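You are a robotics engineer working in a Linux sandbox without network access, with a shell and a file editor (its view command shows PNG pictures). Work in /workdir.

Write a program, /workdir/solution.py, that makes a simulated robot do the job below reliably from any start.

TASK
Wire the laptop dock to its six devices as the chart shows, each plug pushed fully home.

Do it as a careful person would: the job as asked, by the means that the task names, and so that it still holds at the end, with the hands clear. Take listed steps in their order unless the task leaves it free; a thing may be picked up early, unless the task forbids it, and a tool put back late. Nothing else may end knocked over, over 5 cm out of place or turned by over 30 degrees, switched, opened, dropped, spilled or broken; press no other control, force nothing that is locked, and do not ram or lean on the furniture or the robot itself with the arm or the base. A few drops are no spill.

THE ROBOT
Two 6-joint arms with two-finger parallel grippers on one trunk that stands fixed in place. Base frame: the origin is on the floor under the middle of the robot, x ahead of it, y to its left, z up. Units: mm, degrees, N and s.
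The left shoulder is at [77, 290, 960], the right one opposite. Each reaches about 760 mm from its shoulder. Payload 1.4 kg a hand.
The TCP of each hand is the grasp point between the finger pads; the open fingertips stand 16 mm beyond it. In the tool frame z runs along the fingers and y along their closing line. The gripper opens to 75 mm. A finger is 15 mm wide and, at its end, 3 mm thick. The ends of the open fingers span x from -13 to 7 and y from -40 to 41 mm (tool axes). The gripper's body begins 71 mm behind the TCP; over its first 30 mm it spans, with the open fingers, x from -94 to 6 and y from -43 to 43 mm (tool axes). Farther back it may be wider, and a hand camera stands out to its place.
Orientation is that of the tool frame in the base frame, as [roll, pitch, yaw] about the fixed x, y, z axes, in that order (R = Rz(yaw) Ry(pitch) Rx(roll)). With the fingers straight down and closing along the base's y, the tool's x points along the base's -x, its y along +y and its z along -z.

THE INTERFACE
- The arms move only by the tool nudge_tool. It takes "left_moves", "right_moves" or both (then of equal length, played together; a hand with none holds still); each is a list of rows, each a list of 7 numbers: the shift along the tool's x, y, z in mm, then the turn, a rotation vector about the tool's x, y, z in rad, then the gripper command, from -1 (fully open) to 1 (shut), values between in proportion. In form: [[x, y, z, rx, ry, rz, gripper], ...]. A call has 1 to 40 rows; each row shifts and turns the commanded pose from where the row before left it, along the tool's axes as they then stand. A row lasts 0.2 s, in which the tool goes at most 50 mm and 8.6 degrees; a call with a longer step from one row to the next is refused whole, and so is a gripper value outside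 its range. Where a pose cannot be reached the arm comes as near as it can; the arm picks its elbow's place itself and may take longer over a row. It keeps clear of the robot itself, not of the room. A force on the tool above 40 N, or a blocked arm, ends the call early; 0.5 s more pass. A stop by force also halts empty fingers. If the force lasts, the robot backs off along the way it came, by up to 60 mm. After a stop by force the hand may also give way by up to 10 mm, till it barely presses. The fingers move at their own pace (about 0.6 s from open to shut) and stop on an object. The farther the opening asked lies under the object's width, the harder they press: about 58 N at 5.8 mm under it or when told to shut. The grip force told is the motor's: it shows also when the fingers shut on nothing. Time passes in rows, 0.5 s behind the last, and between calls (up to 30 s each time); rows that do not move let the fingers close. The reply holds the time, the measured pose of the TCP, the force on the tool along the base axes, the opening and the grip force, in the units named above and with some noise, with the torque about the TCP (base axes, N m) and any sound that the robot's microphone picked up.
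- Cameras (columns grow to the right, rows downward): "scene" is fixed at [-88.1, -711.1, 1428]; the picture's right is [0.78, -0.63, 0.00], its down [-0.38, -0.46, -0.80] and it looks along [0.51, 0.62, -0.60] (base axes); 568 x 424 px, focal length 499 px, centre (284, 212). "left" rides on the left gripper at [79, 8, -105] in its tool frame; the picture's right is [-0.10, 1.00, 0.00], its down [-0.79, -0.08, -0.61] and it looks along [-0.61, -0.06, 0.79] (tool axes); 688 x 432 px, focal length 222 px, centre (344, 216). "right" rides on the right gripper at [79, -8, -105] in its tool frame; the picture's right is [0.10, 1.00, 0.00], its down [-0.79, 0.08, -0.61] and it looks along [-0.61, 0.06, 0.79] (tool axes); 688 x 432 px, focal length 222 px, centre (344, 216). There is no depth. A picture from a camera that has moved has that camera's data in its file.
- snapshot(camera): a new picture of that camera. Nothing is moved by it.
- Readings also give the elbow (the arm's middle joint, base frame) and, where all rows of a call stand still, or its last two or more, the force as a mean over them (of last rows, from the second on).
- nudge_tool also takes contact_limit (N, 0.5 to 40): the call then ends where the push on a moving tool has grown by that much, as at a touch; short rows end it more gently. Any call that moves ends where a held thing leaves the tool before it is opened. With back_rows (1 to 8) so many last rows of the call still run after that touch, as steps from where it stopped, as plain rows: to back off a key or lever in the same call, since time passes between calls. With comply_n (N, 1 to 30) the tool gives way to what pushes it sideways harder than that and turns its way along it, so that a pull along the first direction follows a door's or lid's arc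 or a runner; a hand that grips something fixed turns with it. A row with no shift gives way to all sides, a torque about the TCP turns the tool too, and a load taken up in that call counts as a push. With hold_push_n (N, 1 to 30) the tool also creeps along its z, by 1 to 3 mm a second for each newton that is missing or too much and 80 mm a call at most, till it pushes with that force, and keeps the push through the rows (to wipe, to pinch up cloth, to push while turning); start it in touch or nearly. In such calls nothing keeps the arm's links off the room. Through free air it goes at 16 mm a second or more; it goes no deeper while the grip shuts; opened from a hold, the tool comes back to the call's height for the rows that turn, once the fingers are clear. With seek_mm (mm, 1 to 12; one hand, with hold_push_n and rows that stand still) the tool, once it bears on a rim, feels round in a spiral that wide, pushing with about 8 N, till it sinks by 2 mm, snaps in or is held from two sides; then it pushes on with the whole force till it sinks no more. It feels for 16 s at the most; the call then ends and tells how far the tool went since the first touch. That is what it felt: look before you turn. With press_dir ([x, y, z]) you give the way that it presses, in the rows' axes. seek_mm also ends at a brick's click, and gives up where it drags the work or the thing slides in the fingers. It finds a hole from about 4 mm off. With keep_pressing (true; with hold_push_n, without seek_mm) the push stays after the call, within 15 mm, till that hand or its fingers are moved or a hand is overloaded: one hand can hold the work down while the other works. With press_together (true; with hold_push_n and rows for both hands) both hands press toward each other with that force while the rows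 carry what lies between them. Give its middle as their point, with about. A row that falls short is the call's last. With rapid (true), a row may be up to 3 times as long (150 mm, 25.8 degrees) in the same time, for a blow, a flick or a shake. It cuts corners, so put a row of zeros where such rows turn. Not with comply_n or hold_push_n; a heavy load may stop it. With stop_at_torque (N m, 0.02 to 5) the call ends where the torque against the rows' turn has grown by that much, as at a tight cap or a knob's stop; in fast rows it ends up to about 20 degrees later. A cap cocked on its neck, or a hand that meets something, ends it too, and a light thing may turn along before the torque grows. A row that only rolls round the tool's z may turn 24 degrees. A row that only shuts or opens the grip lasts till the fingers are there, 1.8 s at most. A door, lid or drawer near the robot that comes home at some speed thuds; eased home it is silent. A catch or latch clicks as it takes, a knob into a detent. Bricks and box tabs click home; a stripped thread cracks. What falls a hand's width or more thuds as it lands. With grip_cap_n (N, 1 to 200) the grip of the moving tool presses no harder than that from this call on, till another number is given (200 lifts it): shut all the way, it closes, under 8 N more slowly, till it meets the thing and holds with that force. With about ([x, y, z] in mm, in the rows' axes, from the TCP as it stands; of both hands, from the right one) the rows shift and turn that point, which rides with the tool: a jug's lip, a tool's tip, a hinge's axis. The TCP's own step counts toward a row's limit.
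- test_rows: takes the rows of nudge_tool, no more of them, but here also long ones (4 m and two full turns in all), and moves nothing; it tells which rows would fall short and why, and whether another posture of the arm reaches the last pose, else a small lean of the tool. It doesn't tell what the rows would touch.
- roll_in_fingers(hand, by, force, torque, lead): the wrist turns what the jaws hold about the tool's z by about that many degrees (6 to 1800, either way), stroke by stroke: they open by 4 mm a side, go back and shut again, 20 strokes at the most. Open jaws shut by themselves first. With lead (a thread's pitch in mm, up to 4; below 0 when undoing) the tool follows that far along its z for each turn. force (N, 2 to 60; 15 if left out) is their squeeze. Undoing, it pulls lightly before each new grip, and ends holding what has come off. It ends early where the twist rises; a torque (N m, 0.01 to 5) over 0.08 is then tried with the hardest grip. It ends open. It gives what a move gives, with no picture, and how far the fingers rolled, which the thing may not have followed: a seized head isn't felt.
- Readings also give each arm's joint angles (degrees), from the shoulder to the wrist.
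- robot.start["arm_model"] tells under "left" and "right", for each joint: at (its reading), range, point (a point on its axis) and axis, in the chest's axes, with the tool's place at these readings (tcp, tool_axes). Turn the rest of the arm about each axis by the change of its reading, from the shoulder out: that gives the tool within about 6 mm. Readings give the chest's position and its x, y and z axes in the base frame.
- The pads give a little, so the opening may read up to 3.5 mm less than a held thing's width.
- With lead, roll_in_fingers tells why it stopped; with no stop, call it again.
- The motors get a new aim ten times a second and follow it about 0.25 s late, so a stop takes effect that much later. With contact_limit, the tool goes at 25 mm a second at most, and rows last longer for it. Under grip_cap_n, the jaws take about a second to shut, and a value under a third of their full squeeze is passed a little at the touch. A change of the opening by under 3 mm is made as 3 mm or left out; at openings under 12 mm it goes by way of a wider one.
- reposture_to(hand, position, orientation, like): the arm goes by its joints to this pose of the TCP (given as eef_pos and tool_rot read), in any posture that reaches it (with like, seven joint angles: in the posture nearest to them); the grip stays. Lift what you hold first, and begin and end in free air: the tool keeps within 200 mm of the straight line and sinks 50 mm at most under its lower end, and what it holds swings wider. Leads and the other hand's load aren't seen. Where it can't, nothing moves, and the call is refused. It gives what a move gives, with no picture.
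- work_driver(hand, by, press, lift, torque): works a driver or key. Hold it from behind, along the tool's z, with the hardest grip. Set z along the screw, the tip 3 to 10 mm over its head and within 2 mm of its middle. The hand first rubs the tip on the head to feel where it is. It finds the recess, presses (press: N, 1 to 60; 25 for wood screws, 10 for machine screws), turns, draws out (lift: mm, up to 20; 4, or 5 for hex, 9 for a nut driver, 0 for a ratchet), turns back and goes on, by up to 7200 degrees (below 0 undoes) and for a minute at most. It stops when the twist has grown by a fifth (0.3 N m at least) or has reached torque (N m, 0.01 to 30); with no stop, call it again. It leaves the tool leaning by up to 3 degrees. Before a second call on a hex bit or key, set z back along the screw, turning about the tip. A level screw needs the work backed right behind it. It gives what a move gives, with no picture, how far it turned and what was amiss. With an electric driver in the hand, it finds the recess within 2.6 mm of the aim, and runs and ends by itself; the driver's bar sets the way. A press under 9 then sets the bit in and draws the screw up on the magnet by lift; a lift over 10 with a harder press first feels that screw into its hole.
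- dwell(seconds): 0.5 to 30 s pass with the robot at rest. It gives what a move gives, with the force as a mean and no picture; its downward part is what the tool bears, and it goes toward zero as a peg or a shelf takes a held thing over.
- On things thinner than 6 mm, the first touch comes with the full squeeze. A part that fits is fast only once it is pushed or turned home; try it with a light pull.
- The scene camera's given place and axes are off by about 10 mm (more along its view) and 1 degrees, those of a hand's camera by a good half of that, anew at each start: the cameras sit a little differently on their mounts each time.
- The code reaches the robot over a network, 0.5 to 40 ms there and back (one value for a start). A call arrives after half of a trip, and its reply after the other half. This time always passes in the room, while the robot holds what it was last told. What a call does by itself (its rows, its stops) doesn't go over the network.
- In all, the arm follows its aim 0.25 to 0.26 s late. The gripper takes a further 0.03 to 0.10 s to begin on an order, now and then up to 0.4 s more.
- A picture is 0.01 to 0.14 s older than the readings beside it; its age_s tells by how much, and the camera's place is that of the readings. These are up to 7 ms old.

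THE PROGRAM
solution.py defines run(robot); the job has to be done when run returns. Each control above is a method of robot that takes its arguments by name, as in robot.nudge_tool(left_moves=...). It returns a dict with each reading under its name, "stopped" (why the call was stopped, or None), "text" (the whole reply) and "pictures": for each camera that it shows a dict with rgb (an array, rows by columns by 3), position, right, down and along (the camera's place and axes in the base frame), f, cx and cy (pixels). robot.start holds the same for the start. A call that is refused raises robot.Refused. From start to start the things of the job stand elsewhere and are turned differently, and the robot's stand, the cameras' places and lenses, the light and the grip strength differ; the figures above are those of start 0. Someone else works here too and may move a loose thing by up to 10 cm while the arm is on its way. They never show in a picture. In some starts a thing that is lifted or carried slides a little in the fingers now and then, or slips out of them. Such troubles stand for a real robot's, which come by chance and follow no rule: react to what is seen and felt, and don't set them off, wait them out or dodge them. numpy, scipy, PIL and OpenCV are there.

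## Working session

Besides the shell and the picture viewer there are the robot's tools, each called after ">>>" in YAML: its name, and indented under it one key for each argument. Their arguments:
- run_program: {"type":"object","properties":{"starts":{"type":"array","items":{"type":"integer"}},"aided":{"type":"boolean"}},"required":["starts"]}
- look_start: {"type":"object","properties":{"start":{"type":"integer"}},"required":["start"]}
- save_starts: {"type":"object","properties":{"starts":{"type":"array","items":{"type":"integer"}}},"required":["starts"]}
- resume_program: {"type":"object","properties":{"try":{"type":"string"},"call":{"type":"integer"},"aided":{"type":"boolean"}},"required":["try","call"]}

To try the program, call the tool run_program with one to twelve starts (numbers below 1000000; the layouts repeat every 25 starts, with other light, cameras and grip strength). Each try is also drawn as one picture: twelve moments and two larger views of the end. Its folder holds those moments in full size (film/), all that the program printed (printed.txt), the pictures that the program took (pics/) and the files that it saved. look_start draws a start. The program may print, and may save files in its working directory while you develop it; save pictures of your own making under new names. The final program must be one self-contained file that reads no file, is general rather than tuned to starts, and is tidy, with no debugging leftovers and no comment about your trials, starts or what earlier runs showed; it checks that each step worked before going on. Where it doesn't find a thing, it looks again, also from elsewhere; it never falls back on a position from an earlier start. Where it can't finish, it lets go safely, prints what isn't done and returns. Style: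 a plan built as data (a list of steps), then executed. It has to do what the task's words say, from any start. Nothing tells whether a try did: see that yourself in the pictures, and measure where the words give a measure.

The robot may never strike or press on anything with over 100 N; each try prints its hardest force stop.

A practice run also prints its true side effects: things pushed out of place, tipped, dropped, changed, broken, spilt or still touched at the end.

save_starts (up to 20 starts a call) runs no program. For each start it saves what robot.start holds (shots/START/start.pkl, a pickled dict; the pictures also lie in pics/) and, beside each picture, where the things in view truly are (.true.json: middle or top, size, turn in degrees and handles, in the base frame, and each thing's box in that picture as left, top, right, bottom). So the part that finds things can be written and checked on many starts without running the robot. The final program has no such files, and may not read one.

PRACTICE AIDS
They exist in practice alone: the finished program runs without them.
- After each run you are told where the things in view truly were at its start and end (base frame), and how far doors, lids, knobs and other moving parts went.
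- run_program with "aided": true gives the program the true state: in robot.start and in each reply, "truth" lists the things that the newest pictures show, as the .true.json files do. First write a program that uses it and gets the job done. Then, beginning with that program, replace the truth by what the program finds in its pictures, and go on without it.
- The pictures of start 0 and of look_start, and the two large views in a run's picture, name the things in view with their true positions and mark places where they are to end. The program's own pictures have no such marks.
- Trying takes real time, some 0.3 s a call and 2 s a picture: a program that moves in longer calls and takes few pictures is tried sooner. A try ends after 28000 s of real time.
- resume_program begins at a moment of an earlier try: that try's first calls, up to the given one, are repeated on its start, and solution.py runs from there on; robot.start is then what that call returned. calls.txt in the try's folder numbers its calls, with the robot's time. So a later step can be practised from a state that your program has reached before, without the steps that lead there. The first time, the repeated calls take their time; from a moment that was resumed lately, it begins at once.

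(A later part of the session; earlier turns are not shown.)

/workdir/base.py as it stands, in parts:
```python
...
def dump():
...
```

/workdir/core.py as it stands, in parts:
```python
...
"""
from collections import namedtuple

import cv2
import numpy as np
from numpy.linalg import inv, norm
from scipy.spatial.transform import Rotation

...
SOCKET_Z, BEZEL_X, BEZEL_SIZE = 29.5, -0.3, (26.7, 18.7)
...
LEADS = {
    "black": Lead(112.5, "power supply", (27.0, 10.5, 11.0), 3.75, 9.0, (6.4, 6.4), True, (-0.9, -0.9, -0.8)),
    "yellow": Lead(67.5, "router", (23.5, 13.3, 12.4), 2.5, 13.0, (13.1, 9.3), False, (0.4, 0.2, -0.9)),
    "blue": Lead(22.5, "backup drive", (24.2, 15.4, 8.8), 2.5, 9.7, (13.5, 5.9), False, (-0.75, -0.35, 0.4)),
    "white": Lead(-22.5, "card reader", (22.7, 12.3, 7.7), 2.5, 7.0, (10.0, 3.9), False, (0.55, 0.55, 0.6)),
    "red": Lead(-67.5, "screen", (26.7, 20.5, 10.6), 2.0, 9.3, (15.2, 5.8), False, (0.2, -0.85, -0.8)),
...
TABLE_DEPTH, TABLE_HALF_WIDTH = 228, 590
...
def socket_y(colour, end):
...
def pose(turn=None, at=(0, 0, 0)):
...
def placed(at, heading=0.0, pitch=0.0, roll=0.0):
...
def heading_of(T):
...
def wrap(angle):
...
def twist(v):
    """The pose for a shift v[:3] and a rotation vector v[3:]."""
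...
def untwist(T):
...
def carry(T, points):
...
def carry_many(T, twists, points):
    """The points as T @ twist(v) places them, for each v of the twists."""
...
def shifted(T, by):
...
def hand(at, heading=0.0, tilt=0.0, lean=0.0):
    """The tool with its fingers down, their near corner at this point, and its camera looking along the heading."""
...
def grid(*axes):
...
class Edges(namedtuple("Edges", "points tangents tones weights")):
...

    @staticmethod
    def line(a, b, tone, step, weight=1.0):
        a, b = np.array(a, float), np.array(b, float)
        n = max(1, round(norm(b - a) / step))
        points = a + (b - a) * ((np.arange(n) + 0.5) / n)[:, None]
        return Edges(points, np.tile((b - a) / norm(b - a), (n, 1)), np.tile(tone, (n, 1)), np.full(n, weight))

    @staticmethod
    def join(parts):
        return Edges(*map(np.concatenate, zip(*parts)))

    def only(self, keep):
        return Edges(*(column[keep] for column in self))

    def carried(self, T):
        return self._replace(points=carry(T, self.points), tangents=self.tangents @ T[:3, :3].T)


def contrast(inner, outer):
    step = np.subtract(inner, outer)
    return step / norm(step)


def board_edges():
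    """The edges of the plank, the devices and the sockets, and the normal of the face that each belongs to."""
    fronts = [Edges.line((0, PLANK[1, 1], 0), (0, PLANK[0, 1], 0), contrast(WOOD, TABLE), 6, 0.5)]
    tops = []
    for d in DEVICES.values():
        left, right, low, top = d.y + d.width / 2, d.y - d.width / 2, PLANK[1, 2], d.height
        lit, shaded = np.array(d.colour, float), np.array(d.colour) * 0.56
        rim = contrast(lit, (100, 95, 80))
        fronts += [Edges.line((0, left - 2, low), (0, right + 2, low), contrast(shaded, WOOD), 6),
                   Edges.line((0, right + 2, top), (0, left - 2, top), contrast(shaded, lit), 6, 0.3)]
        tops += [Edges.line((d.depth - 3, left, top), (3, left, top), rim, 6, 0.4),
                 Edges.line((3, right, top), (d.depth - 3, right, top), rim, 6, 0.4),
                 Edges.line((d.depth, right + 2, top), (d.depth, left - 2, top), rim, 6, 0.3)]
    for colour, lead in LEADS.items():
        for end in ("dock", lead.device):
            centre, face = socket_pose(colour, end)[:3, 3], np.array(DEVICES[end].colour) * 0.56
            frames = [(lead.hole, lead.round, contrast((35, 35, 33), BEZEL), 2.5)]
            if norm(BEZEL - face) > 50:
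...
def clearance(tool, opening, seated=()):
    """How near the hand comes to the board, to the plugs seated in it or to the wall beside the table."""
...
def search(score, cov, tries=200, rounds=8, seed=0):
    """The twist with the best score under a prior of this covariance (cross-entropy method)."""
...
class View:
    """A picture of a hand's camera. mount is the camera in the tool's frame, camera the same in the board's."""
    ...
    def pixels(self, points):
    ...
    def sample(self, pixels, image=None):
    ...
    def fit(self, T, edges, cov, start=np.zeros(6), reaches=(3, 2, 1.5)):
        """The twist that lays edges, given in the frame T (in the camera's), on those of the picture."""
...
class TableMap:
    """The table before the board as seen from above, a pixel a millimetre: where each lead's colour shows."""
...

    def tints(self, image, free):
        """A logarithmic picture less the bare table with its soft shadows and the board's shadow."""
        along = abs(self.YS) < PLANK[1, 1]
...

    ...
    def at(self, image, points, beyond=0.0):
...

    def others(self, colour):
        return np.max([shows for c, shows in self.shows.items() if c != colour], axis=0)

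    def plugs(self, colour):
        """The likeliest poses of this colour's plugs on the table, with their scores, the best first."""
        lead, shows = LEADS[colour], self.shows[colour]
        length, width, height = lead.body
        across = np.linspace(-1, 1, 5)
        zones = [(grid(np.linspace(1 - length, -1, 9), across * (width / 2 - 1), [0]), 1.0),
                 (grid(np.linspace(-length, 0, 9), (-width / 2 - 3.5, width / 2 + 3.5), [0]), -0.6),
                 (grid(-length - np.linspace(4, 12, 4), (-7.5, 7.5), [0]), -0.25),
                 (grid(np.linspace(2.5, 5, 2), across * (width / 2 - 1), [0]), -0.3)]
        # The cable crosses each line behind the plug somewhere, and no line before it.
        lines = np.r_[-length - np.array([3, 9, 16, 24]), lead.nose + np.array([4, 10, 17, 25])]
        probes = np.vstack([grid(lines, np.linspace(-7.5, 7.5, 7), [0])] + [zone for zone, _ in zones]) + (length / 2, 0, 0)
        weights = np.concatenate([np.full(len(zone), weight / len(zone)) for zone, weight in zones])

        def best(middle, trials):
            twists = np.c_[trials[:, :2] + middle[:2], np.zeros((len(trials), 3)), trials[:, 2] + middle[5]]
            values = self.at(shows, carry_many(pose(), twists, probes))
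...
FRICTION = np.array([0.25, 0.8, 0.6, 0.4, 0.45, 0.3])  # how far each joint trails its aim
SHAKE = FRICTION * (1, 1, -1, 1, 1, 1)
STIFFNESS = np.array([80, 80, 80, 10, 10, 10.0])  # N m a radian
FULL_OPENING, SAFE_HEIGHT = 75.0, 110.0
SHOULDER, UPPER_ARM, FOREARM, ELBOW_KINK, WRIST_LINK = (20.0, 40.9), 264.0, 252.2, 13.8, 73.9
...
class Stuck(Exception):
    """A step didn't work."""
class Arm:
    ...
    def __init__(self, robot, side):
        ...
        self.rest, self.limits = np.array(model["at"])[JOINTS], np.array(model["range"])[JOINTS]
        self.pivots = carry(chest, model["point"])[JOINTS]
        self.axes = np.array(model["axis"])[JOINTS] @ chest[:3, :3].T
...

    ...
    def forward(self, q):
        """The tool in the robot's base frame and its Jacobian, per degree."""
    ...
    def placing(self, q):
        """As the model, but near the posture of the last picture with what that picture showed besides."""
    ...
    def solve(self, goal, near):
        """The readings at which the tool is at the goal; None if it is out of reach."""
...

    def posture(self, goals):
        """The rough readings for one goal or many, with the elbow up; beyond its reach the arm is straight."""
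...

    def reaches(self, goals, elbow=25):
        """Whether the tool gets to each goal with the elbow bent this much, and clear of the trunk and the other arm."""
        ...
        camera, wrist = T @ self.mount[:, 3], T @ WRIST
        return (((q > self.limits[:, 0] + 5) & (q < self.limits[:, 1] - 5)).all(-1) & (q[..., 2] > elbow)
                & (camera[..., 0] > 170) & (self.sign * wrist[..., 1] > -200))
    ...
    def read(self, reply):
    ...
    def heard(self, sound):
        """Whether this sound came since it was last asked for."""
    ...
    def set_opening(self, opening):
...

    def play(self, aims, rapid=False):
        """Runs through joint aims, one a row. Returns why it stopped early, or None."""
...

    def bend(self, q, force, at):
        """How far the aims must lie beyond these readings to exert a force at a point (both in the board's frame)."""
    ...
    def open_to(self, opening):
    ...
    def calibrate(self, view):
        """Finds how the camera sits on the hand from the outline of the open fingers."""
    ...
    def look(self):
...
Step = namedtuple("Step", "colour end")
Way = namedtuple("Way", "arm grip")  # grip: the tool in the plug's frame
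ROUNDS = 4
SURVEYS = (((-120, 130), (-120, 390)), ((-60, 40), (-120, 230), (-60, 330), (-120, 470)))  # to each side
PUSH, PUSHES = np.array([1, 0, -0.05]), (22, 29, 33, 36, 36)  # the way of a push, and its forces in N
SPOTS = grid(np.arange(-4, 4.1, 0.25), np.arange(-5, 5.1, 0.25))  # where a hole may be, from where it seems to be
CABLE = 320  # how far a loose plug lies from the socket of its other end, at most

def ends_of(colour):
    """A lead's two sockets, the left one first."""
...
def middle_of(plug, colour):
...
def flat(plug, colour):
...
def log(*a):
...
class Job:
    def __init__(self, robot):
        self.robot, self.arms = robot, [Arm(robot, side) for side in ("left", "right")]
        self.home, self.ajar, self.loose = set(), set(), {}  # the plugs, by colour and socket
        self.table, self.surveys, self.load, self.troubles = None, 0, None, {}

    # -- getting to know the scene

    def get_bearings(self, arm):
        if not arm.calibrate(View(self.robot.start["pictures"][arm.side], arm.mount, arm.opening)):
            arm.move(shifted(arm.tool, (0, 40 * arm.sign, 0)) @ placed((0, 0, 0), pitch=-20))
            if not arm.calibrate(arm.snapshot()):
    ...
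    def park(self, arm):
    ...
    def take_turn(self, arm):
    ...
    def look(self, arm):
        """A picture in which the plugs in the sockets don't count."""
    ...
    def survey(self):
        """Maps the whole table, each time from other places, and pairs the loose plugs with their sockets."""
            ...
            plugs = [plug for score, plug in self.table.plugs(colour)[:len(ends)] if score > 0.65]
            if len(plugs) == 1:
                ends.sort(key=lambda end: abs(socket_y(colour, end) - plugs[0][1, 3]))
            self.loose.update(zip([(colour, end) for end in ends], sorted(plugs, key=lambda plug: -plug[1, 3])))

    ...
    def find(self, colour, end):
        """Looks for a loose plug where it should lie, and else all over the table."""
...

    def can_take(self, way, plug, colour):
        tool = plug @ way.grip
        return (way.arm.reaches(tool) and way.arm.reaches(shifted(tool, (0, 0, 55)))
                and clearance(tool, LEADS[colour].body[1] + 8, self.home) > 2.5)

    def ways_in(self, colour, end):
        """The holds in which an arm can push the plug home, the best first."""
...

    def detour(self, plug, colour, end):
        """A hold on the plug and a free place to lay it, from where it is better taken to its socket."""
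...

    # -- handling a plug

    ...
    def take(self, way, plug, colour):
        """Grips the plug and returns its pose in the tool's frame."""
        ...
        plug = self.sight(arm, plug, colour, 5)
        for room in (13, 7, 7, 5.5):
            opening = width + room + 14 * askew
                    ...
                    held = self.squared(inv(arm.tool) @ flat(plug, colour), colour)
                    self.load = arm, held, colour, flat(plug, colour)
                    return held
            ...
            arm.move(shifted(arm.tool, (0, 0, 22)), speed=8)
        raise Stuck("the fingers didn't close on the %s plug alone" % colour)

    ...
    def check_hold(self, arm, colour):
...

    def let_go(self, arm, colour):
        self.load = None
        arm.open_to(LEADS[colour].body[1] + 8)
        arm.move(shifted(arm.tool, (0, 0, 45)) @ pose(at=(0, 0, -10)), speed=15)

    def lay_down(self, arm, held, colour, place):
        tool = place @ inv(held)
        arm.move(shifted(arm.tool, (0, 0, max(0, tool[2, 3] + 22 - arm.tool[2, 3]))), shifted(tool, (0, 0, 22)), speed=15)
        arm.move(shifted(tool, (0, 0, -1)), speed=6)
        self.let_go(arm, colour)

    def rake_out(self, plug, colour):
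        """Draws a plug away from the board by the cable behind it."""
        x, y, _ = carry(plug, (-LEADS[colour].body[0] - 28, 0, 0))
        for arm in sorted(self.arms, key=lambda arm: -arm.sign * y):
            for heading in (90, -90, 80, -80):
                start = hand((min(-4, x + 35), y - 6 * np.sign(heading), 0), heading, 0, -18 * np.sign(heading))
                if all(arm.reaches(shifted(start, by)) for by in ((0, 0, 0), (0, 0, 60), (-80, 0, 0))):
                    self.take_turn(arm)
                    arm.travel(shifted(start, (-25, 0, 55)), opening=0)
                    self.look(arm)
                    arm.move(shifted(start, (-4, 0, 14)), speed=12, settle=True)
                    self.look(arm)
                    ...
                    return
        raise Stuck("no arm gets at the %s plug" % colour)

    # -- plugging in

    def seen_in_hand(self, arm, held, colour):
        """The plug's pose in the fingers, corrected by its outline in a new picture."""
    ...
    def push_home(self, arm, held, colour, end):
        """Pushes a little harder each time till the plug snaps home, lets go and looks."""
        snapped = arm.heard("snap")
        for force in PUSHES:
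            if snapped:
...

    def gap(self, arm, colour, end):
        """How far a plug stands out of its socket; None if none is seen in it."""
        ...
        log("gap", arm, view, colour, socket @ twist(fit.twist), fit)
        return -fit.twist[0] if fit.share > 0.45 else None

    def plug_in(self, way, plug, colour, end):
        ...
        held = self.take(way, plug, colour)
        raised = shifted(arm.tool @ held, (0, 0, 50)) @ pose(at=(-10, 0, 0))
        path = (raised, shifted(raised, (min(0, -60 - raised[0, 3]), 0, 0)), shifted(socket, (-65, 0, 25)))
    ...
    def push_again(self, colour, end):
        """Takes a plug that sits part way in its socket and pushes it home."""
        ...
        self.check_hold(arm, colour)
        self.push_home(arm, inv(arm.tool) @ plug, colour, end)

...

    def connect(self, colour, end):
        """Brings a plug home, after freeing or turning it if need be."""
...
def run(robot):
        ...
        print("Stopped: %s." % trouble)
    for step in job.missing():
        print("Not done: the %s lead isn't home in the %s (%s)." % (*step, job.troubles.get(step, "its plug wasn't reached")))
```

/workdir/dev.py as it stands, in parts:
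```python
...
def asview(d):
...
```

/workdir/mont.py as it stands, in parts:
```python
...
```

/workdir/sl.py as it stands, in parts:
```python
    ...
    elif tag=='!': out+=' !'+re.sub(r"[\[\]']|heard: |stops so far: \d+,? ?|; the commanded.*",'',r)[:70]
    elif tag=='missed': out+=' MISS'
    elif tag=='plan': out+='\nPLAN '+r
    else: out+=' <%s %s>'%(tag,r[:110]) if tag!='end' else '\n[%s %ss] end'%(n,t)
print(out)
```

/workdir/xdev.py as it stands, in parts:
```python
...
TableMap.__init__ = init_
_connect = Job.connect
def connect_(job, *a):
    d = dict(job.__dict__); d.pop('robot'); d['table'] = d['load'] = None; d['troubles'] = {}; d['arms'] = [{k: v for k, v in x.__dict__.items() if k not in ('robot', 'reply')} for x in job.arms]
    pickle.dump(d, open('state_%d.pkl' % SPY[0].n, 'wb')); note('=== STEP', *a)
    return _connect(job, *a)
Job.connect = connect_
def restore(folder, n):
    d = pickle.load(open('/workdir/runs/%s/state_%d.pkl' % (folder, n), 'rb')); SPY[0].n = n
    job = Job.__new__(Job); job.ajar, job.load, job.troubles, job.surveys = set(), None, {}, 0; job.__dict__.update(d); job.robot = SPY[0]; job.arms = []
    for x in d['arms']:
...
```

```bash
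cd /workdir; cat > u6.py <<'E'
from dev import *
from core import *
import re,sys,pickle
from multiprocessing import Pool
def one(a):
    run,st=a;L=[d for d in runlog(run,st) if d['tag']=='survey'];out=[]
    T=open('runs/%03d_start%d/log.txt'%(run,st)).read().split('\n')
    for i,l in enumerate(T):
        m=re.match(r'\[(\d+) \d+s\] connect (\w+) .*?\((\S+) (\S+) (\S+) .*? y(\S+)\)',l)
        if not m: continue
        n,c=int(m[1]),m[2];P=placed([float(m[k]) for k in (3,4,5)],float(m[6]))
        ds=[d for d in L if d['n']==n]
        if len(ds)!=1: continue
        v=asview(ds[0]);M=TableMap([v]);Ln,W,H=LEADS[c].body;N=LEADS[c].nose
        body=carry(P,grid(np.arange(-Ln+1,-1),np.arange(-W/2+1.5,W/2-1),[0]))
        z=grid(np.arange(-Ln-22,N+14),np.arange(-W/2-10,W/2+10.1),[0]);z=z[(abs(z[:,1])>W/2+3.5)|(z[:,0]>N+4)|(z[:,0]<-Ln-4)];ring=carry(P,z)
        A={o:((M.at(M.shows[o],body)>.6).sum(),(M.at(M.shows[o],ring)>.75).sum()) for o in LEADS if o!=c}
        dz=next((re.search(r'down \[\s*(\S+)\s+(\S+)\s+([^\]\s]+)',x) for x in T[i+1:i+7] if '] down' in x),None)
        X=grid(np.arange(60,-60,-.75),np.arange(60,-60,-.75),[5])+(*carry(P,(-12,0,0))[:2],0);Q=carry(inv(v.camera),X).reshape(160,160,3)
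        I=np.clip(v.sample(v.pixels(Q))[...,::-1]*1.2,0,255).astype(np.uint8).copy()
        out.append((st,n,c,A,float(dz[3]) if dz else -9,I))
    return out
if __name__=='__main__':
    R=sum(Pool(6).map(one,[(19,s) for s in (0,1,3,4,5,6,7,9,11,12,13,14)]),[]);pickle.dump(R,open('v/cover.pkl','wb'))
E
time python3 u6.py; cat > u7.py <<'E'
from dev import *
R=pickle.load(open('v/cover.pkl','rb'));print(len(R))
key=lambda r:max(4*b+g for b,g in r[3].values())
R.sort(key=key,reverse=True);print([key(r) for r in R])
ims=[]
for r in R[4:100:3]:
    o=max(r[3],key=lambda o:4*r[3][o][0]+r[3][o][1]);I=label(r[5].copy(),'%s %d/%d z%.0f'%(o[:3],*r[3][o],r[4]));ims.append(I)
cv2.imwrite('v/a.png',tile(ims,8))
E
python3 u7.py
```

```text
189
[np.int64(558), np.int64(478), np.int64(392), np.int64(297), np.int64(257), np.int64(243), np.int64(242), np.int64(234), np.int64(221), np.int64(221), np.int64(206), np.int64(204), np.int64(201), np.int64(195), np.int64(194), np.int64(193), np.int64(191), np.int64(189), np.int64(187), np.int64(186), np.int64(186), np.int64(185), np.int64(185), np.int64(185), np.int64(185), np.int64(184), np.int64(183), np.int64(183), np.int64(183), np.int64(181), np.int64(179), np.int64(178), np.int64(177), np.int64(172), np.int64(169), np.int64(167), np.int64(167), np.int64(166), np.int64(166), np.int64(165), np.int64(164), np.int64(155), np.int64(154), np.int64(150), np.int64(147), np.int64(144), np.int64(136), np.int64(134), np.int64(134), np.int64(126), np.int64(119), np.int64(118), np.int64(113), np.int64(112), np.int64(109), np.int64(107), np.int64(105), np.int64(99), np.int64(98), np.int64(98), np.int64(98), np.int64(93), np.int64(91), np.int64(89), np.int64(87), np.int64(85), np.int64(78), np.int64(78), np.int64(73), np.int64(71), np.int64(69), np.int64(69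), np.int64(64), np.int64(62), np.int64(56), np.int64(56), np.int64(56), np.int64(55), np.int64(52), np.int64(51), np.int64(51), np.int64(50), np.int64(49), np.int64(47), np.int64(46), np.int64(45), np.int64(44), np.int64(43), np.int64(39), np.int64(39), np.int64(37), np.int64(33), np.int64(33), np.int64(31), np.int64(31), np.int64(31), np.int64(24), np.int64(22), np.int64(22), np.int64(22), np.int64(21), np.int64(20), np.int64(19), np.int64(17), np.int64(17), np.int64(16), np.int64(12), np.int64(11), np.int64(11), np.int64(9), np.int64(9), np.int64(9), np.int64(7), np.int64(7), np.int64(7), np.int64(7), np.int64(6), np.int64(6), np.int64(5), np.int64(5), np.int64(4), np.int64(4), np.int64(4), np.int64(4), np.int64(4), np.int64(3), np.int64(3), np.int64(2), np.int64(2), np.int64(2), np.int64(2), np.int64(1), np.int64(1), np.int64(1), np.int64(1), np.int64(1), np.int64(0), np.int64(0), np.int64(0), np.int64(0), np.int64(0), np.int64(0), np.int64(0), np.int64(0), np.int64(0), np.int64(0), np.int64(0), np.int64(0), np.int64(0), np.int64(0), np.int64(0), np.int64(0), np.int64(0), np.int64(0), np.int64(0), np.int64(0), np.int64(0), np.int64(0), np.int64(0), np.int64(0), np.int64(0), np.int64(0), np.int64(0), np.int64(0), np.int64(0), np.int64(0), np.int64(0), np.int64(0), np.int64(0), np.int64(0), np.int64(0), np.int64(0), np.int64(0), np.int64(0), np.int64(0), np.int64(0), np.int64(0), np.int64(0), np.int64(0), np.int64(0), np.int64(0), np.int64(0), np.int64(0), np.int64(0), np.int64(0), np.int64(0), np.int64(0), np.int64(0), np.int64(0)]
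real	0m31.768s
user	0m57.839s
sys	0m1.308s
```

View /workdir/v/a.png

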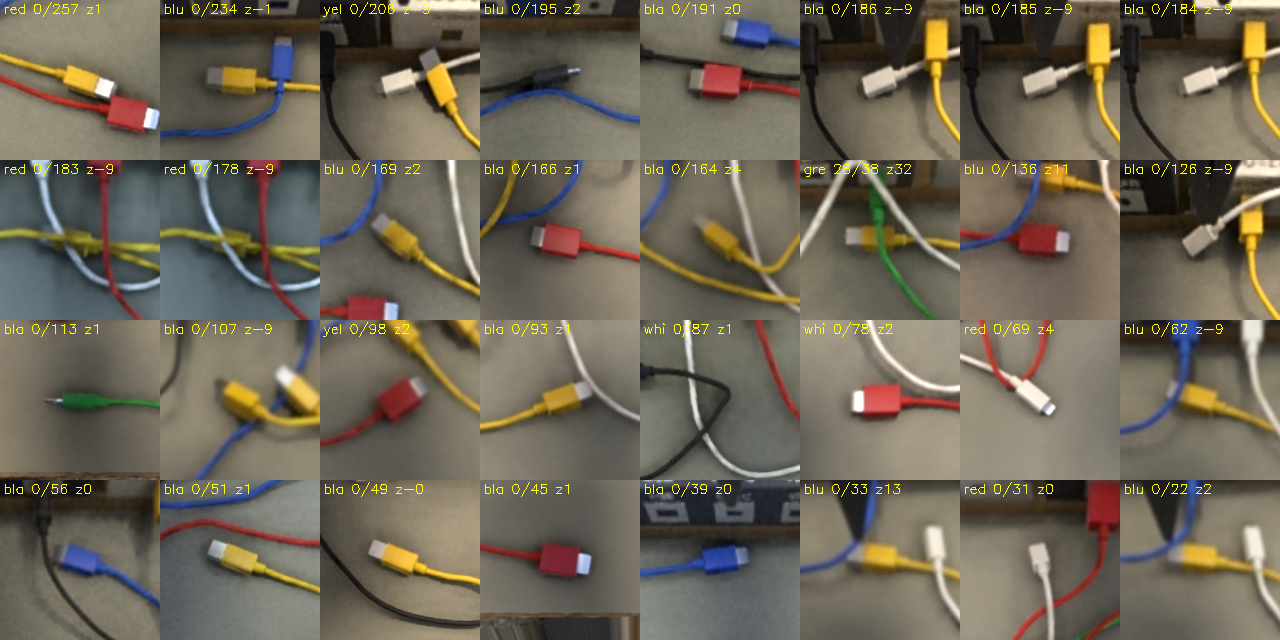

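```bash
cd /workdir; cp -r src src_019; python3 - <<'E'
import re
def sub(s, a, b, end=None):
    i = s.index(a); j = s.index(end, i) if end else i + len(a)
    return s[:i] + b + s[j:]
s = open('src/a_geometry.py').read()
s = sub(s, "from scipy.spatial", "from scipy.optimize import lsq_linear\nfrom scipy.spatial")
s = sub(s, "from collections import namedtuple\n", "from collections import namedtuple\nfrom contextlib import suppress\n")
open('src/a_geometry.py', 'w').write(s)

s = open('src/c_arm.py').read()
s = sub(s, "FULL_OPENING,", "MOST_BIAS = np.array([0.8, 0.8, 0.8, 2.5, 2.5, 2.5])  # how far a cable's pull may bend each joint\nFULL_OPENING,")
s = sub(s, "        self.pivots = ", "        self.limits = self.limits + (3.0, -3.0)\n        self.limits[2, 0] = ELBOW_KINK + 3\n        self.pivots = ")
s = sub(s, "    @staticmethod\n    def invert", '''    def solve(self, goal, q):
        """The readings that bring the tool to the goal, or as near as the joints allow, its place before its turn."""
        weights = np.diag([3.0, 3, 3, 1, 1, 1])
        for _ in range(25):
            T, J = self.placing(q)
            miss = np.r_[goal[:3, 3] - T[:3, 3], untwist(goal @ inv(T))[3:]]
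            step = lsq_linear(np.vstack([weights @ J, 0.05 * np.eye(6)]), np.r_[weights @ miss, np.zeros(6)],
                              self.limits.T - q, method="bvls").x
            q = q + step / max(1, abs(step).max() / 15)
            if abs(step).max() < 0.01:
                break
        return q

''', "    def posture")
s = sub(s, "(q > self.limits[:, 0] + 5) & (q < self.limits[:, 1] - 5)", "(q > self.limits[:, 0] + 6) & (q < self.limits[:, 1] - 6)")
s = sub(s, "    def play(", '''    def take_stock(self):
        """Makes the pose that the arm has its aim. Rows only add to the aim, so it has to be known exactly."""
        read = {key: [float(v) for v in self.reply["%s_%s" % (self.side, key)]] for key in ("eef_pos", "tool_rot", "joint angles")}
        self.aim = self.q.copy()
        with suppress(self.robot.Refused):
            self.read(self.robot.reposture_to(hand=self.side, position=read["eef_pos"], orientation=read["tool_rot"],
                                              like=read["joint angles"]))

    def rows(self, before, aim, rapid):
        """The rows from one joint aim to the next, each with the aim that it ends at."""
        step = untwist(inv(self.forward(before)[0]) @ self.forward(aim)[0])
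        if max(norm(step[:3]) / 49, norm(step[3:]) / 8.4) < (3 if rapid else 1):
            return [([*map(float, step[:3]), *map(float, np.radians(step[3:])), self.grip], aim)]
        return self.rows(before, (before + aim) / 2, rapid) + self.rows((before + aim) / 2, aim, rapid)

    def play(self, aims, rapid=False):
        """Runs through joint aims, one a row. Returns why it stopped early, or None."""
        steps = [step for pair in zip([self.aim] + aims, aims) for step in self.rows(*pair, rapid)]
        for first in range(0, len(steps), 40):
            rows, aims = zip(*steps[first:first + 40])
            try:
                self.read(self.robot.nudge_tool(**{self.side + "_moves": list(rows)}, rapid=rapid))
            except self.robot.Refused as refusal:
                return str(refusal)
            self.aim, stopped = aims[-1], self.reply["stopped"]
            if stopped:
                self.read(self.robot.dwell(seconds=0.8))
                self.take_stock()
                return stopped
        return None

    def route(self, goals, speed):
        """Joint readings along straight lines through the goals."""
        route, here = [self.q], self.tool
        for goal in goals:
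            headings = np.array([heading_of(T @ hand((0, 0, 0))) for T in (here, goal)])
            start, end = (placed((0, 0, 0), -h) @ pose(T[:3, :3]) for h, T in zip(headings, (here, goal)))
            shift, swing, nod = goal[:3, 3] - here[:3, 3], headings[1] - headings[0], untwist(inv(start) @ end)
            count = int(max(norm(shift) / speed, np.hypot(swing, norm(nod)) / 7)) + 1
            for part in np.arange(1, count + 1) / count:
                between = placed(here[:3, 3] + part * shift, headings[0] + part * swing) @ start @ twist(part * nod)
                route.append(self.solve(between, route[-1]))
            here = goal
        return route[1:]

    def move(self, *goals, speed=30, shake=False, settle=False):
        """Moves through the goals and returns how far each joint then trails. A slight shake, on the way or dying
        away at the end, frees the joints of friction."""
        route = self.route(goals, speed)
        ahead = FRICTION * np.clip(np.diff([self.q] + route, axis=0) / 0.3, -1, 1)
        offsets = [0.3 * a + SHAKE * (-1) ** i for i, a in enumerate(ahead)] if shake else list(0.7 * ahead)
        if settle:
            offsets[-1:] = [SHAKE * size * (-1) ** i for i, size in enumerate(np.linspace(1.9, 0.7, 7))]
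        if shake or settle:
            offsets.append(0)
        route += route[-1:] * (len(offsets) - len(route))
        stopped = self.play([q + self.bias + offset for q, offset in zip(route, offsets)])
        if stopped:
            raise Stuck(stopped)
        return route[-1] - self.q

    def hover(self, goal, speed=15, within=2.5):
        """Comes to rest this near the goal, in free air."""
        for _ in range(3):
            miss = self.move(goal, speed=speed, settle=True)
            self.bias = np.clip(self.bias + miss - 0.6 * np.clip(miss, -0.3, 0.3), -MOST_BIAS, MOST_BIAS)
            log("hover", self.tool[:3, 3] - goal[:3, 3], self.bias)
            if norm(self.tool[:3, 3] - goal[:3, 3]) < within:
                break

    def rise(self):
        """Lifts the hand off the table; where something is above it, it draws away from the board first."""
        self.bias = np.zeros(6)
        for back in (0, 30, 60):
            if self.tool[2, 3] < 60:
                with suppress(Stuck):
                    self.move(*(shifted(self.tool, (-back, 0, up)) for up in (0, 75 - self.tool[2, 3])), speed=20)

    def travel(self, goal, opening=None):
        """Goes to the goal at a safe height."""
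        self.rise()
        if opening is not None:
            self.set_opening(opening)
        over = [shifted(T, (min(0, -90 - T[0, 3]) if T[2, 3] < 90 else 0, 0, max(0, SAFE_HEIGHT - T[2, 3])))
                for T in (self.tool, goal)]
        self.move(*over, goal, speed=42)

''', "    def bend")
open('src/c_arm.py', 'w').write(s)

s = open('src/b_view.py').read()
s = sub(s, "\n    def tints(", '''        self.leads = {colour: cv2.morphologyEx(shows, cv2.MORPH_TOPHAT, np.ones((15, 15))) if colour == "black" else shows
                      for colour, shows in self.shows.items()}  # without the broad shadows

    def tints(''')
s = sub(s, "    def others(", '''    def others(self, colour):
        return np.max([shows for c, shows in self.leads.items() if c != colour], axis=0)

    def neighbour(self, plug, colour):
        """The colour of a lead that lies on the plug or close by it, or None."""
        lead = LEADS[colour]
        length, side = lead.body[0], lead.body[1] / 2
        zone = grid(np.arange(-length - 22, lead.nose + 14), np.arange(-side - 10, side + 10), [0])
        ring = carry(plug, zone[(abs(zone[:, 1]) > side + 3.5) | (zone[:, 0] > lead.nose + 4) | (zone[:, 0] < -length - 4)])
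        area, other = max(((self.at(shows, ring) > 0.75).sum(), c) for c, shows in self.leads.items() if c != colour)
        return other if area > 55 else None

    def buried(self, plug, colour):
        """Whether another lead lies over the plug's body."""
        length, width, _ = LEADS[colour].body
        top = carry(plug, grid(np.arange(1 - length, -1), np.arange(1.5 - width / 2, width / 2 - 1), [0]))
        return (self.at(self.others(colour), top) > 0.6).sum() > 20

''', "    def plugs(")
open('src/b_view.py', 'w').write(s)

s = open('src/d_job.py').read()
s = sub(s, "ROUNDS = 4", "ROUNDS, ATTEMPTS = 4, 3")
s = sub(s, "        self.home, self.ajar, self.loose =", '''        self.home, self.ajar, self.loose = set(), set(), {}  # the plugs, by colour and socket
        self.snagged = set()  # the colours of plugs that the fingers didn't get round
        self.table, self.surveys, self.load, self.troubles = None, 0, None, {}

''', "    # -- getting to know")
s = sub(s, "        if not arm.calibrate(View(", "        start = View(self.robot.start[\"pictures\"][arm.side], arm.mount, arm.opening)\n        arm.take_stock()\n        if not arm.calibrate(start):\n", "            arm.move(shifted(arm.tool, (0, 40")
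s = sub(s, "            if len(plugs) == 1:", '''            if len(plugs) == 1 and heading_of(plugs[0]) < 0:
                ends.reverse()
''', "            self.loose.update")
s = sub(s, "    def detour(", '''    def resting_place(self, way, plug, colour, end):
        """The best free place to lay a plug in this hold and take it to its socket from, and its cost."""
        length, width, height = LEADS[colour].body
        trials = grid(np.arange(-190, -55, 10), plug[1, 3] + np.arange(-240, 241, 12), np.arange(-120, 121, 15))
        places = np.array([placed((x, y, height / 2), heading) for x, y, heading in trials])
        footprint = grid(np.arange(-length - 16, 14, 3), np.arange(-width / 2 - 9, width / 2 + 10, 3), [0], [1])
        taken = np.maximum(self.table.others(colour), 0.03 * self.table.unseen)
        tail = (-length - 40, 0, 0, 1)
        tails = places @ tail
        costs = (3000 * self.table.at(taken, footprint @ places.transpose(0, 2, 1)).mean(1)
                 + abs(wrap(trials[:, 2] - heading_of(plug))) + 0.5 * norm(tails - plug @ tail, axis=1)
                 + 20 * np.maximum(0, -195 - tails[:, 0]) + 20 * np.maximum(0, tails[:, 0] + 50))
        for other in ends_of(colour):
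            if (colour, other) in self.home:
                costs += 20 * np.maximum(0, norm(tails - (-60, socket_y(colour, other), 0, 1), axis=1) - 220)
        good = np.any([np.all([onward.serves(places @ placed((0, 0, 0), more), elbow=36) for more in (-20, 20)], 0)
                       for onward in self.ways_in(colour, end)[:2]], 0)
        costs += np.where(good, 0, 1000 + 5 * abs(trials[:, 2]) + 2 * abs(trials[:, 1] - socket_y(colour, end)))
        costs[~way.serves(places, elbow=30)] = np.inf
        return places[costs.argmin()], costs.min()

    def detour(self, plug, colour, end):
        """A hold on the plug and a place to lay it, from where it is better taken to its socket; or None."""
        length, _, height = LEADS[colour].body
        grips = [hand((-length / 2 - 6.5 * np.cos(np.radians(h)), 0, -height / 2), h, 5) for h in (0, 180)]
        grips.append(hand((2 - length, 0, -height / 2), 0, 30))
        ways = [Way(arm, grip) for grip in grips for arm in self.arms]
        options = [(way, *self.resting_place(way, plug, colour, end)) for way in ways if self.can_take(way, plug, colour)]
        way, place, cost = min(options, key=lambda option: option[2], default=(None, None, np.inf))
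        return (way, place) if cost < np.inf else None

''', "    # -- handling a plug")
s = sub(s, "    def can_take(", '''    def can_take(self, way, plug, colour):
        return way.serves(plug) and clearance(plug @ way.grip, LEADS[colour].body[1] + 8, self.home | self.ajar) > 2.5

''', "    def ways_in(")
s = sub(s, 'Way = namedtuple("Way", "arm grip")  # grip: the tool in the plug\'s frame\n', '')
s = sub(s, "def ends_of(", '''class Way(namedtuple("Way", "arm grip")):
    """A way to hold a plug: the arm, and its tool in the plug's frame."""

    def serves(self, plugs, elbow=25):
        """Whether the arm can take each of these plugs so, and lift it."""
        return np.all([self.arm.reaches(shifted(plugs @ self.grip, (0, 0, up)), elbow) for up in (0, 55)], axis=0)


def ends_of(''')
s = sub(s, "for room in (13, 7, 7, 5.5):", "for room in (13, 7, 5.5):")
s = sub(s, "self.load = arm, held, colour, flat(plug, colour)", "self.load = arm, held")
s = sub(s, '''        raise Stuck("the fingers didn't close on''', '''        self.snagged.add(colour)
        raise Stuck("the fingers didn't close on''')
s = sub(s, "    def let_go(", '''    def let_go(self, arm, colour):
        self.load, arm.bias = None, np.zeros(6)
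        arm.open_to(LEADS[colour].body[1] + 8)
        arm.move(shifted(arm.tool, (0, 0, 45)) @ pose(at=(0, 0, -10)), speed=15)

    def lift(self, arm, held, colour, height):
        """The tool's way up with a plug; first it draws the nose from under whatever may lie on it."""
        plug = arm.tool @ held
        back = -plug[:3, 0] * (1, 1, 0) * (LEADS[colour].nose + (16 if self.table.neighbour(plug, colour) else 0))
        back[0] = np.clip(back[0], min(0, -180 - plug[0, 3]), max(0, -60 - plug[0, 3]))
        return [shifted(arm.tool, back + (0, 0, up)) for up in (3, height)]

    def lay_down(self, arm, held, colour, place):
        tool = place @ inv(held)
        arm.move(shifted(tool, (0, 0, 24)), speed=15)
        arm.move(shifted(tool, (0, 0, -1)), speed=6)
        self.let_go(arm, colour)

''', "    def rake_out(")
s = sub(s, "arm.move(shifted(start, (-4, 0, 14)), speed=12, settle=True)", "arm.hover(shifted(start, (-4, 0, 14)))")
s = sub(s, '''                if all(arm.reaches(shifted(start, by)) for by in ((0, 0, 0), (0, 0, 60), (-80, 0, 0))):''',
 '''                if (all(arm.reaches(shifted(start, by)) for by in ((0, 0, 0), (0, 0, 60), (-80, 0, 0)))
                        and clearance(shifted(start, (-12, 0, 0)), 0, self.home | self.ajar) > 4):''')
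s = sub(s, '''                    return
        raise Stuck("no arm gets at the %s plug" % colour)
''', '''                    return shifted(plug, (-35, 0, 0))
        return None

    def drag_out(self, plug, colour):
        """Grips the cable where it lies free and draws the plug from under other leads."""
        length, table, others = LEADS[colour].body[0], self.table, self.table.others(colour)
        spots = grid(-length - np.arange(20, 120, 5), np.arange(-50, 51, 2), [0], [0], [0], np.arange(-70, 71, 10))
        cable = table.at(table.leads[colour], carry_many(plug, spots, grid(np.arange(-12, 13, 3), (-1, 1), [0]))).mean(1)
        crowd = table.at(others, carry_many(plug, spots, grid(np.arange(-14, 15, 4), np.arange(-15, 16, 3), [0]))).mean(1)
        pulls = np.array([-60 * (plug @ placed((0, 0, 0), h))[:3, 0] for h in (0, 25, -25, 50, -50, 75, -75)])
        lying = carry(plug, grid(np.arange(-length - 20, 24, 3), np.arange(-16, 17, 4), [0])) + pulls[:, None]
        astray = np.maximum(abs(lying[..., 0] + 120) - 80, 0).mean(1)
        pull = pulls[np.argmin(table.at(others, lying).mean(1) + 0.02 * astray + 0.002 * np.arange(len(pulls)))]
        scores = cable - 4 * crowd - 0.004 * norm(spots[:, :2], axis=1) - 10 * (cable < 0.6)
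        for best in np.argsort(-scores)[:min(300, (scores > -1).sum())]:
            spot = shifted(plug @ twist(spots[best]), (0, 0, -plug[2, 3]))
            for way in (Way(arm, hand((-6.5 * np.cos(np.radians(h)), 0, 0), h)) for h in (0, 180) for arm in self.arms):
                arm, tool = way.arm, spot @ way.grip
                if all(way.serves(shifted(spot, by)) and clearance(shifted(tool, by), 17, self.home | self.ajar) > 3
                       for by in (0 * pull, pull / 2, pull)):
                    self.take_turn(arm)
                    arm.travel(shifted(tool, (0, 0, 50)), opening=17)
                    self.look(arm)
                    arm.hover(shifted(tool, (0, 0, 18)))
                    arm.move(shifted(tool, (0, 0, -6)), speed=4, shake=True)
                    arm.open_to(0)
                    log("drag", spot, pull, arm.tool[:3, 3] - tool[:3, 3], arm.opening)
                    arm.move(shifted(tool, (0, 0, 2)), shifted(tool, 1.1 * pull + (0, 0, 2)), speed=6)
                    self.let_go(arm, colour)
                    return shifted(plug, pull)
        return None
''')
s = sub(s, "    @staticmethod\n    def lean(", '''    @staticmethod
    def lean(arm, held, at, forces, shake=False):
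        """Pushes the plug straight on at this place with these forces, one a row. Returns where it then is."""
        q = arm.solve(pose(at=at) @ inv(held), arm.q)
        bend = arm.bend(q, PUSH, at)
        aims = [q + arm.bias + force * bend + shake * (-1) ** i * SHAKE for i, force in enumerate(forces)]
        arm.play(aims, rapid=max(forces) > 15)
        log("lean", max(forces), untwist(arm.tool @ held), arm.force)
        return (arm.tool @ held)[:3, 3]

    def offer(self, arm, held, colour, socket, spot, steer):
        """Sets the nose lightly against the socket and steers it to a spot there. Returns where its tip then is."""
        nose, shallowest = LEADS[colour].nose, np.inf
        for _ in range(6):
            arm.move(shifted(socket, steer + (-nose, *spot)) @ inv(held), speed=1.5, shake=True)
            tip = carry(arm.tool @ held, (nose, 0, 0)) - socket[:3, 3]
            log("offer", spot, tip, steer)
            if tip[0] < -5:
                steer[0] = min(steer[0] + 4, 14)
                continue
            if norm((tip[1:] - spot) / (0.7, 0.9)) < 1 or tip[0] > shallowest + 1.5:
                break
            shallowest = min(shallowest, tip[0])
            steer[:] = tip[0] + 4, *(steer[1:] - np.clip(tip[1:] - spot, -2.5, 2.5))
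        if (abs(tip) > (8, 6, 7)).any():
            raise Stuck("something keeps the %s plug off its socket" % colour)
        return tip

    def enter(self, arm, held, colour, socket):
        """Tries the likeliest spots till the nose sticks in the hole. Returns the plug's pose in the fingers."""
        chances, steer = np.exp(-norm(SPOTS / (1.0, 1.5), axis=1) ** 2 / 2), np.array([6.0, 0, 0])
        for count in range(8):
            tip = self.offer(arm, held, colour, socket, SPOTS[chances.argmax()], steer)
            self.check_hold(arm, colour)
            touch = (arm.tool @ held)[:3, 3]
            pushed = self.lean(arm, held, touch + (3, 0, 0), (4, 8, 11, 13, 13, 13, 9, 5, 2))
            if "snap" in " ".join(arm.sounds) or pushed[0] > touch[0] + 4 and norm(pushed[1:] - touch[1:]) < 3:
                return held
            if self.lean(arm, held, pushed, (0, -1, -1.3, -1.3, -1.3, -1.3), shake=True)[0] > pushed[0] - 2:
                return held
            if count == 0:
                ray = held[:3, 3] - arm.mount[:3, 3]
                held, steer[0] = shifted(held, -tip[0] * ray / (ray @ held[:3, 0])), 4
            before, held = held, self.seen_in_hand(arm, held, colour)
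            log("missed", tip, (inv(before) @ held)[:3, 3])
            chances *= 1 - (0.85 if count else 0.4) * np.exp(-norm(SPOTS - tip[1:], axis=1) ** 2 / 1.5)
        raise Stuck("the %s plug doesn't find its hole" % colour)

    def push_home(self, arm, held, colour, end):
        """Pushes a little harder each time till the plug snaps home, lets go and looks."""
        entry = at = (arm.tool @ held)[:3, 3]
        snapped = arm.heard("snap")
        for force in PUSHES:
            if snapped:
                break
            if norm(at[1:] - entry[1:]) > 3.2 or abs(at[2] - SOCKET_Z) > 5:
                raise Stuck("the %s plug slides off the %s's socket" % (colour, end))
            at = self.lean(arm, held, np.r_[at[0] + 2, entry[1:]], (5, 10, 14, force, force, 14, 9, 4, 1))
            snapped = arm.heard("snap")
        self.lean(arm, held, at, (0.5,))
        self.let_go(arm, colour)
        gap = self.gap(arm, colour, end)
        if gap is not None and gap < (3 if snapped else 0.5) or snapped and gap is None:
            return self.home.add((colour, end))
        if gap is not None:
            self.ajar.add((colour, end))
        raise Stuck("the %s plug didn't snap into the %s" % (colour, end))

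''', "    def gap(")
s = sub(s, "return -fit.twist[0] if fit.share > 0.45 else None", "return -fit.twist[0] if fit.share > 0.45 and -fit.twist[0] < LEADS[colour].nose else None")
s = sub(s, "        raised = shifted(arm.tool @ held", '''        drawn, raised = self.lift(arm, held, colour, 50)
        arm.move(drawn, speed=8)
        arm.move(raised, shifted(raised, (min(0, -60 - (raised @ held)[0, 3]), 0, 0)), shifted(socket, (-65, 0, 25)) @ inv(held),
                 speed=22)
        self.check_hold(arm, colour)
        arm.hover(shifted(socket, (-LEADS[colour].nose - 7, 0, 0)) @ inv(held), speed=12, within=3.5)
''', '        arm.heard("snap")\n        self.push_home(arm, self.enter')
s = sub(s, "        self.push_home(arm, inv(arm.tool) @ plug, colour, end)", "        self.load = arm, inv(arm.tool) @ plug\n        self.push_home(*self.load, colour, end)")
s = sub(s, "    def connect(", '''    def connect(self, colour, end, plug):
        """Brings a loose plug home, after freeing or turning it if need be."""
        for count in range(5):
            way = next((way for way in self.ways_in(colour, end) if self.can_take(way, plug, colour)), None)
            log("connect", colour, end, plug, way)
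            place = None
            if colour in self.snagged or count < 2 and self.table.buried(plug, colour):
                self.snagged.discard(colour)
                place = self.drag_out(plug, colour)
            if place is None and way:
                return self.plug_in(way, plug, colour, end)
            for move in (self.turn_aside, self.rake_out, self.drag_out):
                if place is None:
                    place = move(plug, colour)
            if place is None:
                break
            self.loose[colour, end] = place
            plug = self.find(colour, end)
        raise Stuck("no good hold on the %s plug was found" % colour)

    def recover(self, colour, end):
        """Lays down what a hand still holds, and lifts the hands off the table."""
        self.loose.pop((colour, end), None)
        if self.load:
            arm, held = self.load
            with suppress(Stuck):
                self.check_hold(arm, colour)
                x, _, z = (arm.tool @ held)[:3, 3]
                arm.move(shifted(arm.tool, (min(0, -30 - x), 0, 0)), shifted(arm.tool, (min(0, -70 - x), 0, 45 - z)), speed=10)
                self.lay_down(arm, held, colour, self.resting_place(Way(arm, inv(held)), arm.tool @ held, colour, end)[0])
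            if self.load:
                with suppress(Stuck):
                    self.let_go(arm, colour)
        for arm in self.arms:
            arm.rise()

    # -- the plan

    def plan(self):
        """The steps that are left. First the leads that have to cross the table, while it is still flat; then the dock
        from the outside in, so that its cables leave the middle free; then the devices. Plugs close by the board go
        before others, which would bar the way to them."""
        ranks = {}
        for step in self.missing():
            colour, end = step
            plugs = [self.loose[colour, e] for e in ends_of(colour) if (colour, e) in self.loose]
            middle = sum(carry(plug, (-CABLE / 2, 0, 0))[1] for plug in plugs)
            crossing = end != "dock" and (colour, "dock") in self.missing() and middle * socket_y(*step) < 0
            depth = -self.loose[step][0, 3] if step in self.loose else TABLE_DEPTH
            if step in self.ajar or crossing:
                ranks[step] = 0, depth, 0
            elif end == "dock":
                ranks[step] = 1, min(depth, 45), -abs(socket_y(*step))
            else:
                ranks[step] = 2, min(depth, 45), abs(socket_y(*step))
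        return sorted(ranks, key=ranks.get)

    def do(self, step, later):
        """Carries out a step, unless one of the later steps takes away a lead that lies by its plug: that is returned."""
        if step in self.ajar:
            return self.push_again(*step)
        plug = self.find(*step)
        neighbour = self.table.neighbour(plug, step.colour)
        first = next((other for other in later if other.colour == neighbour), None)
        if first and (first.end == "dock" or step.end != "dock"):
            return first
        return self.connect(*step, plug)

    def execute(self, plan):
        waited, failures = set(), Counter()
        while plan:
            step = plan.pop(0)
            try:
                first = self.do(step, [] if step in waited else [other for other in plan if other not in waited])
                waited.add(step)
                if first:
                    log("after", [first])
                    plan = [first, step] + [other for other in plan if other != first]
            except Stuck as trouble:
                log("stuck", trouble)
                self.troubles[step] = trouble
                self.recover(*step)
                failures[step] += 1
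                plan = [step] + plan if failures[step] < ATTEMPTS else [other for other in plan if other.colour != step.colour]
            if any([arm.heard("pop") for arm in self.arms]):
                return self.inspect()

    def missing(self):
        return [Step(colour, end) for colour in LEADS for end in ends_of(colour) if (colour, end) not in self.home]


def run(robot):
    job = Job(robot)
    try:
        for arm in job.arms:
            job.get_bearings(arm)
    except Stuck as trouble:
        print("Nothing is done: %s." % trouble)
        return
    for _ in range(ROUNDS):
        if job.missing():
            with suppress(Stuck):
                job.survey()
                plan = job.plan()
                log("plan", plan)
                job.execute(plan)
    for arm in job.arms:
        with suppress(Stuck):
            job.park(arm)
''', "    for step in job.missing():\n        print")
s = sub(s, '''            for move in (self.turn_aside, self.rake_out, self.drag_out):
                if place is None:
                    place = move(plug, colour)
''', '''            if place is None:
                place = self.turn_aside(plug, colour, end)
            if place is None:
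                place = self.rake_out(plug, colour)
            if place is None:
                place = self.drag_out(plug, colour)
''')
s = sub(s, "    def rake_out(", '''    def turn_aside(self, plug, colour, end):
        """Lays the plug where it is better taken from. Like the next two, it returns the new place; None if it can't."""
        detour = self.detour(plug, colour, end)
        if detour is None:
            return None
        way, place = detour
        log("aside", way, place)
        held = self.take(way, plug, colour)
        way.arm.move(*self.lift(way.arm, held, colour, 26), speed=8)
        self.lay_down(way.arm, held, colour, place)
        return place

    def rake_out(''')
s = sub(s, '''        """Draws a plug away from the board by the cable behind it."""
''', '''        """Draws a plug away from the board by the cable behind it."""
        if middle_of(plug, colour)[0] < -70:
            return None
''')
open('src/d_job.py', 'w').write(s)
s = open('src/a_geometry.py').read()
s = sub(s, "import namedtuple", "import Counter, namedtuple")
open('src/a_geometry.py', 'w').write(s)
s = open('xdev.py').read()
s = s.replace("_connect = Job.connect", "_connect = Job.do").replace("Job.connect = connect_", "Job.do = connect_").replace("note('=== STEP', *a)", "note('=== STEP', *a[0])")
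s = s.replace("job.ajar, job.load,", "job.snagged = set(); job.ajar, job.load,")
open('xdev.py', 'w').write(s)
s = open('sl.py').read()
s = s.replace("    elif tag=='missed'", "    elif tag=='hover': out+=' h%.0f'%sum(float(x)**2 for x in b[0].split(','))**.5\n    elif tag=='missed'")
s = s.replace("print(out)", "out=re.sub(r',? ?the hardest at \\d+ N|(, )*stopped in row \\d+ \\((left|right) hand\\): |\\(the readings[^>]*','',out).replace('the arm was blocked','B').replace('the force on the tool passed its limit at','F')\nprint(out)").replace("r)[:70]", "r)[:170]")
open('sl.py', 'w').write(s)
E
python3 build.py xdev.py; python3 -m pyflakes core.py 2>/dev/null | head; cat > u1.py <<'E'
from s15 import *
import time
J=load('019_start4',130);A=J.arms[0];A.limits=A.limits+(3.,-3.);A.limits[2,0]=16.8;J.snagged=set()
g=hand((-21.5,0,-6.2),0,30)
for P in (placed((-98,53,6.2),54),placed((-98,53,56),75),placed((-98,-100,56),90),placed((200,-300,56),0)):
    t=time.time();q=A.solve(P@g,A.q);print(q.round(1),untwist(inv(P@g)@A.placing(q)[0]).round(1),time.time()-t)
L=[d for d in runlog(19,4) if d['tag']=='survey'];J.table=TableMap([asview(d) for d in L if d['n']==132])
t=time.time();w,p=J.detour(placed((-140,-66,6.2),96),'yellow','router');print(w.arm.side,untwist(p),time.time()-t)
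E
python3 u1.py
```

```text
[ 48.8  71.9  40.6  69.5 118.8 105.7] [ 0. -0.  0.  0.  0. -0.] 0.010406732559204102
[ 46.6  74.4  23.4  85.  112.5 115. ] [-0.1  0.   0.1  5.8  5.8  7.7] 0.009785175323486328
[ 55.1  79.6  16.8  58.4 110.2 115. ] [-0.7  0.2  0.5 34.4 25.5 18.8] 0.010607481002807617
[ 48.2  95.6  19.5 -25.9 113.1  78.5] [ 85.9 123.9 -88.2  52.8 -30.7 -54.9] 0.019589662551879883
right [-130.    18.     6.2    0.     0.    30. ] 0.80043625831604
```

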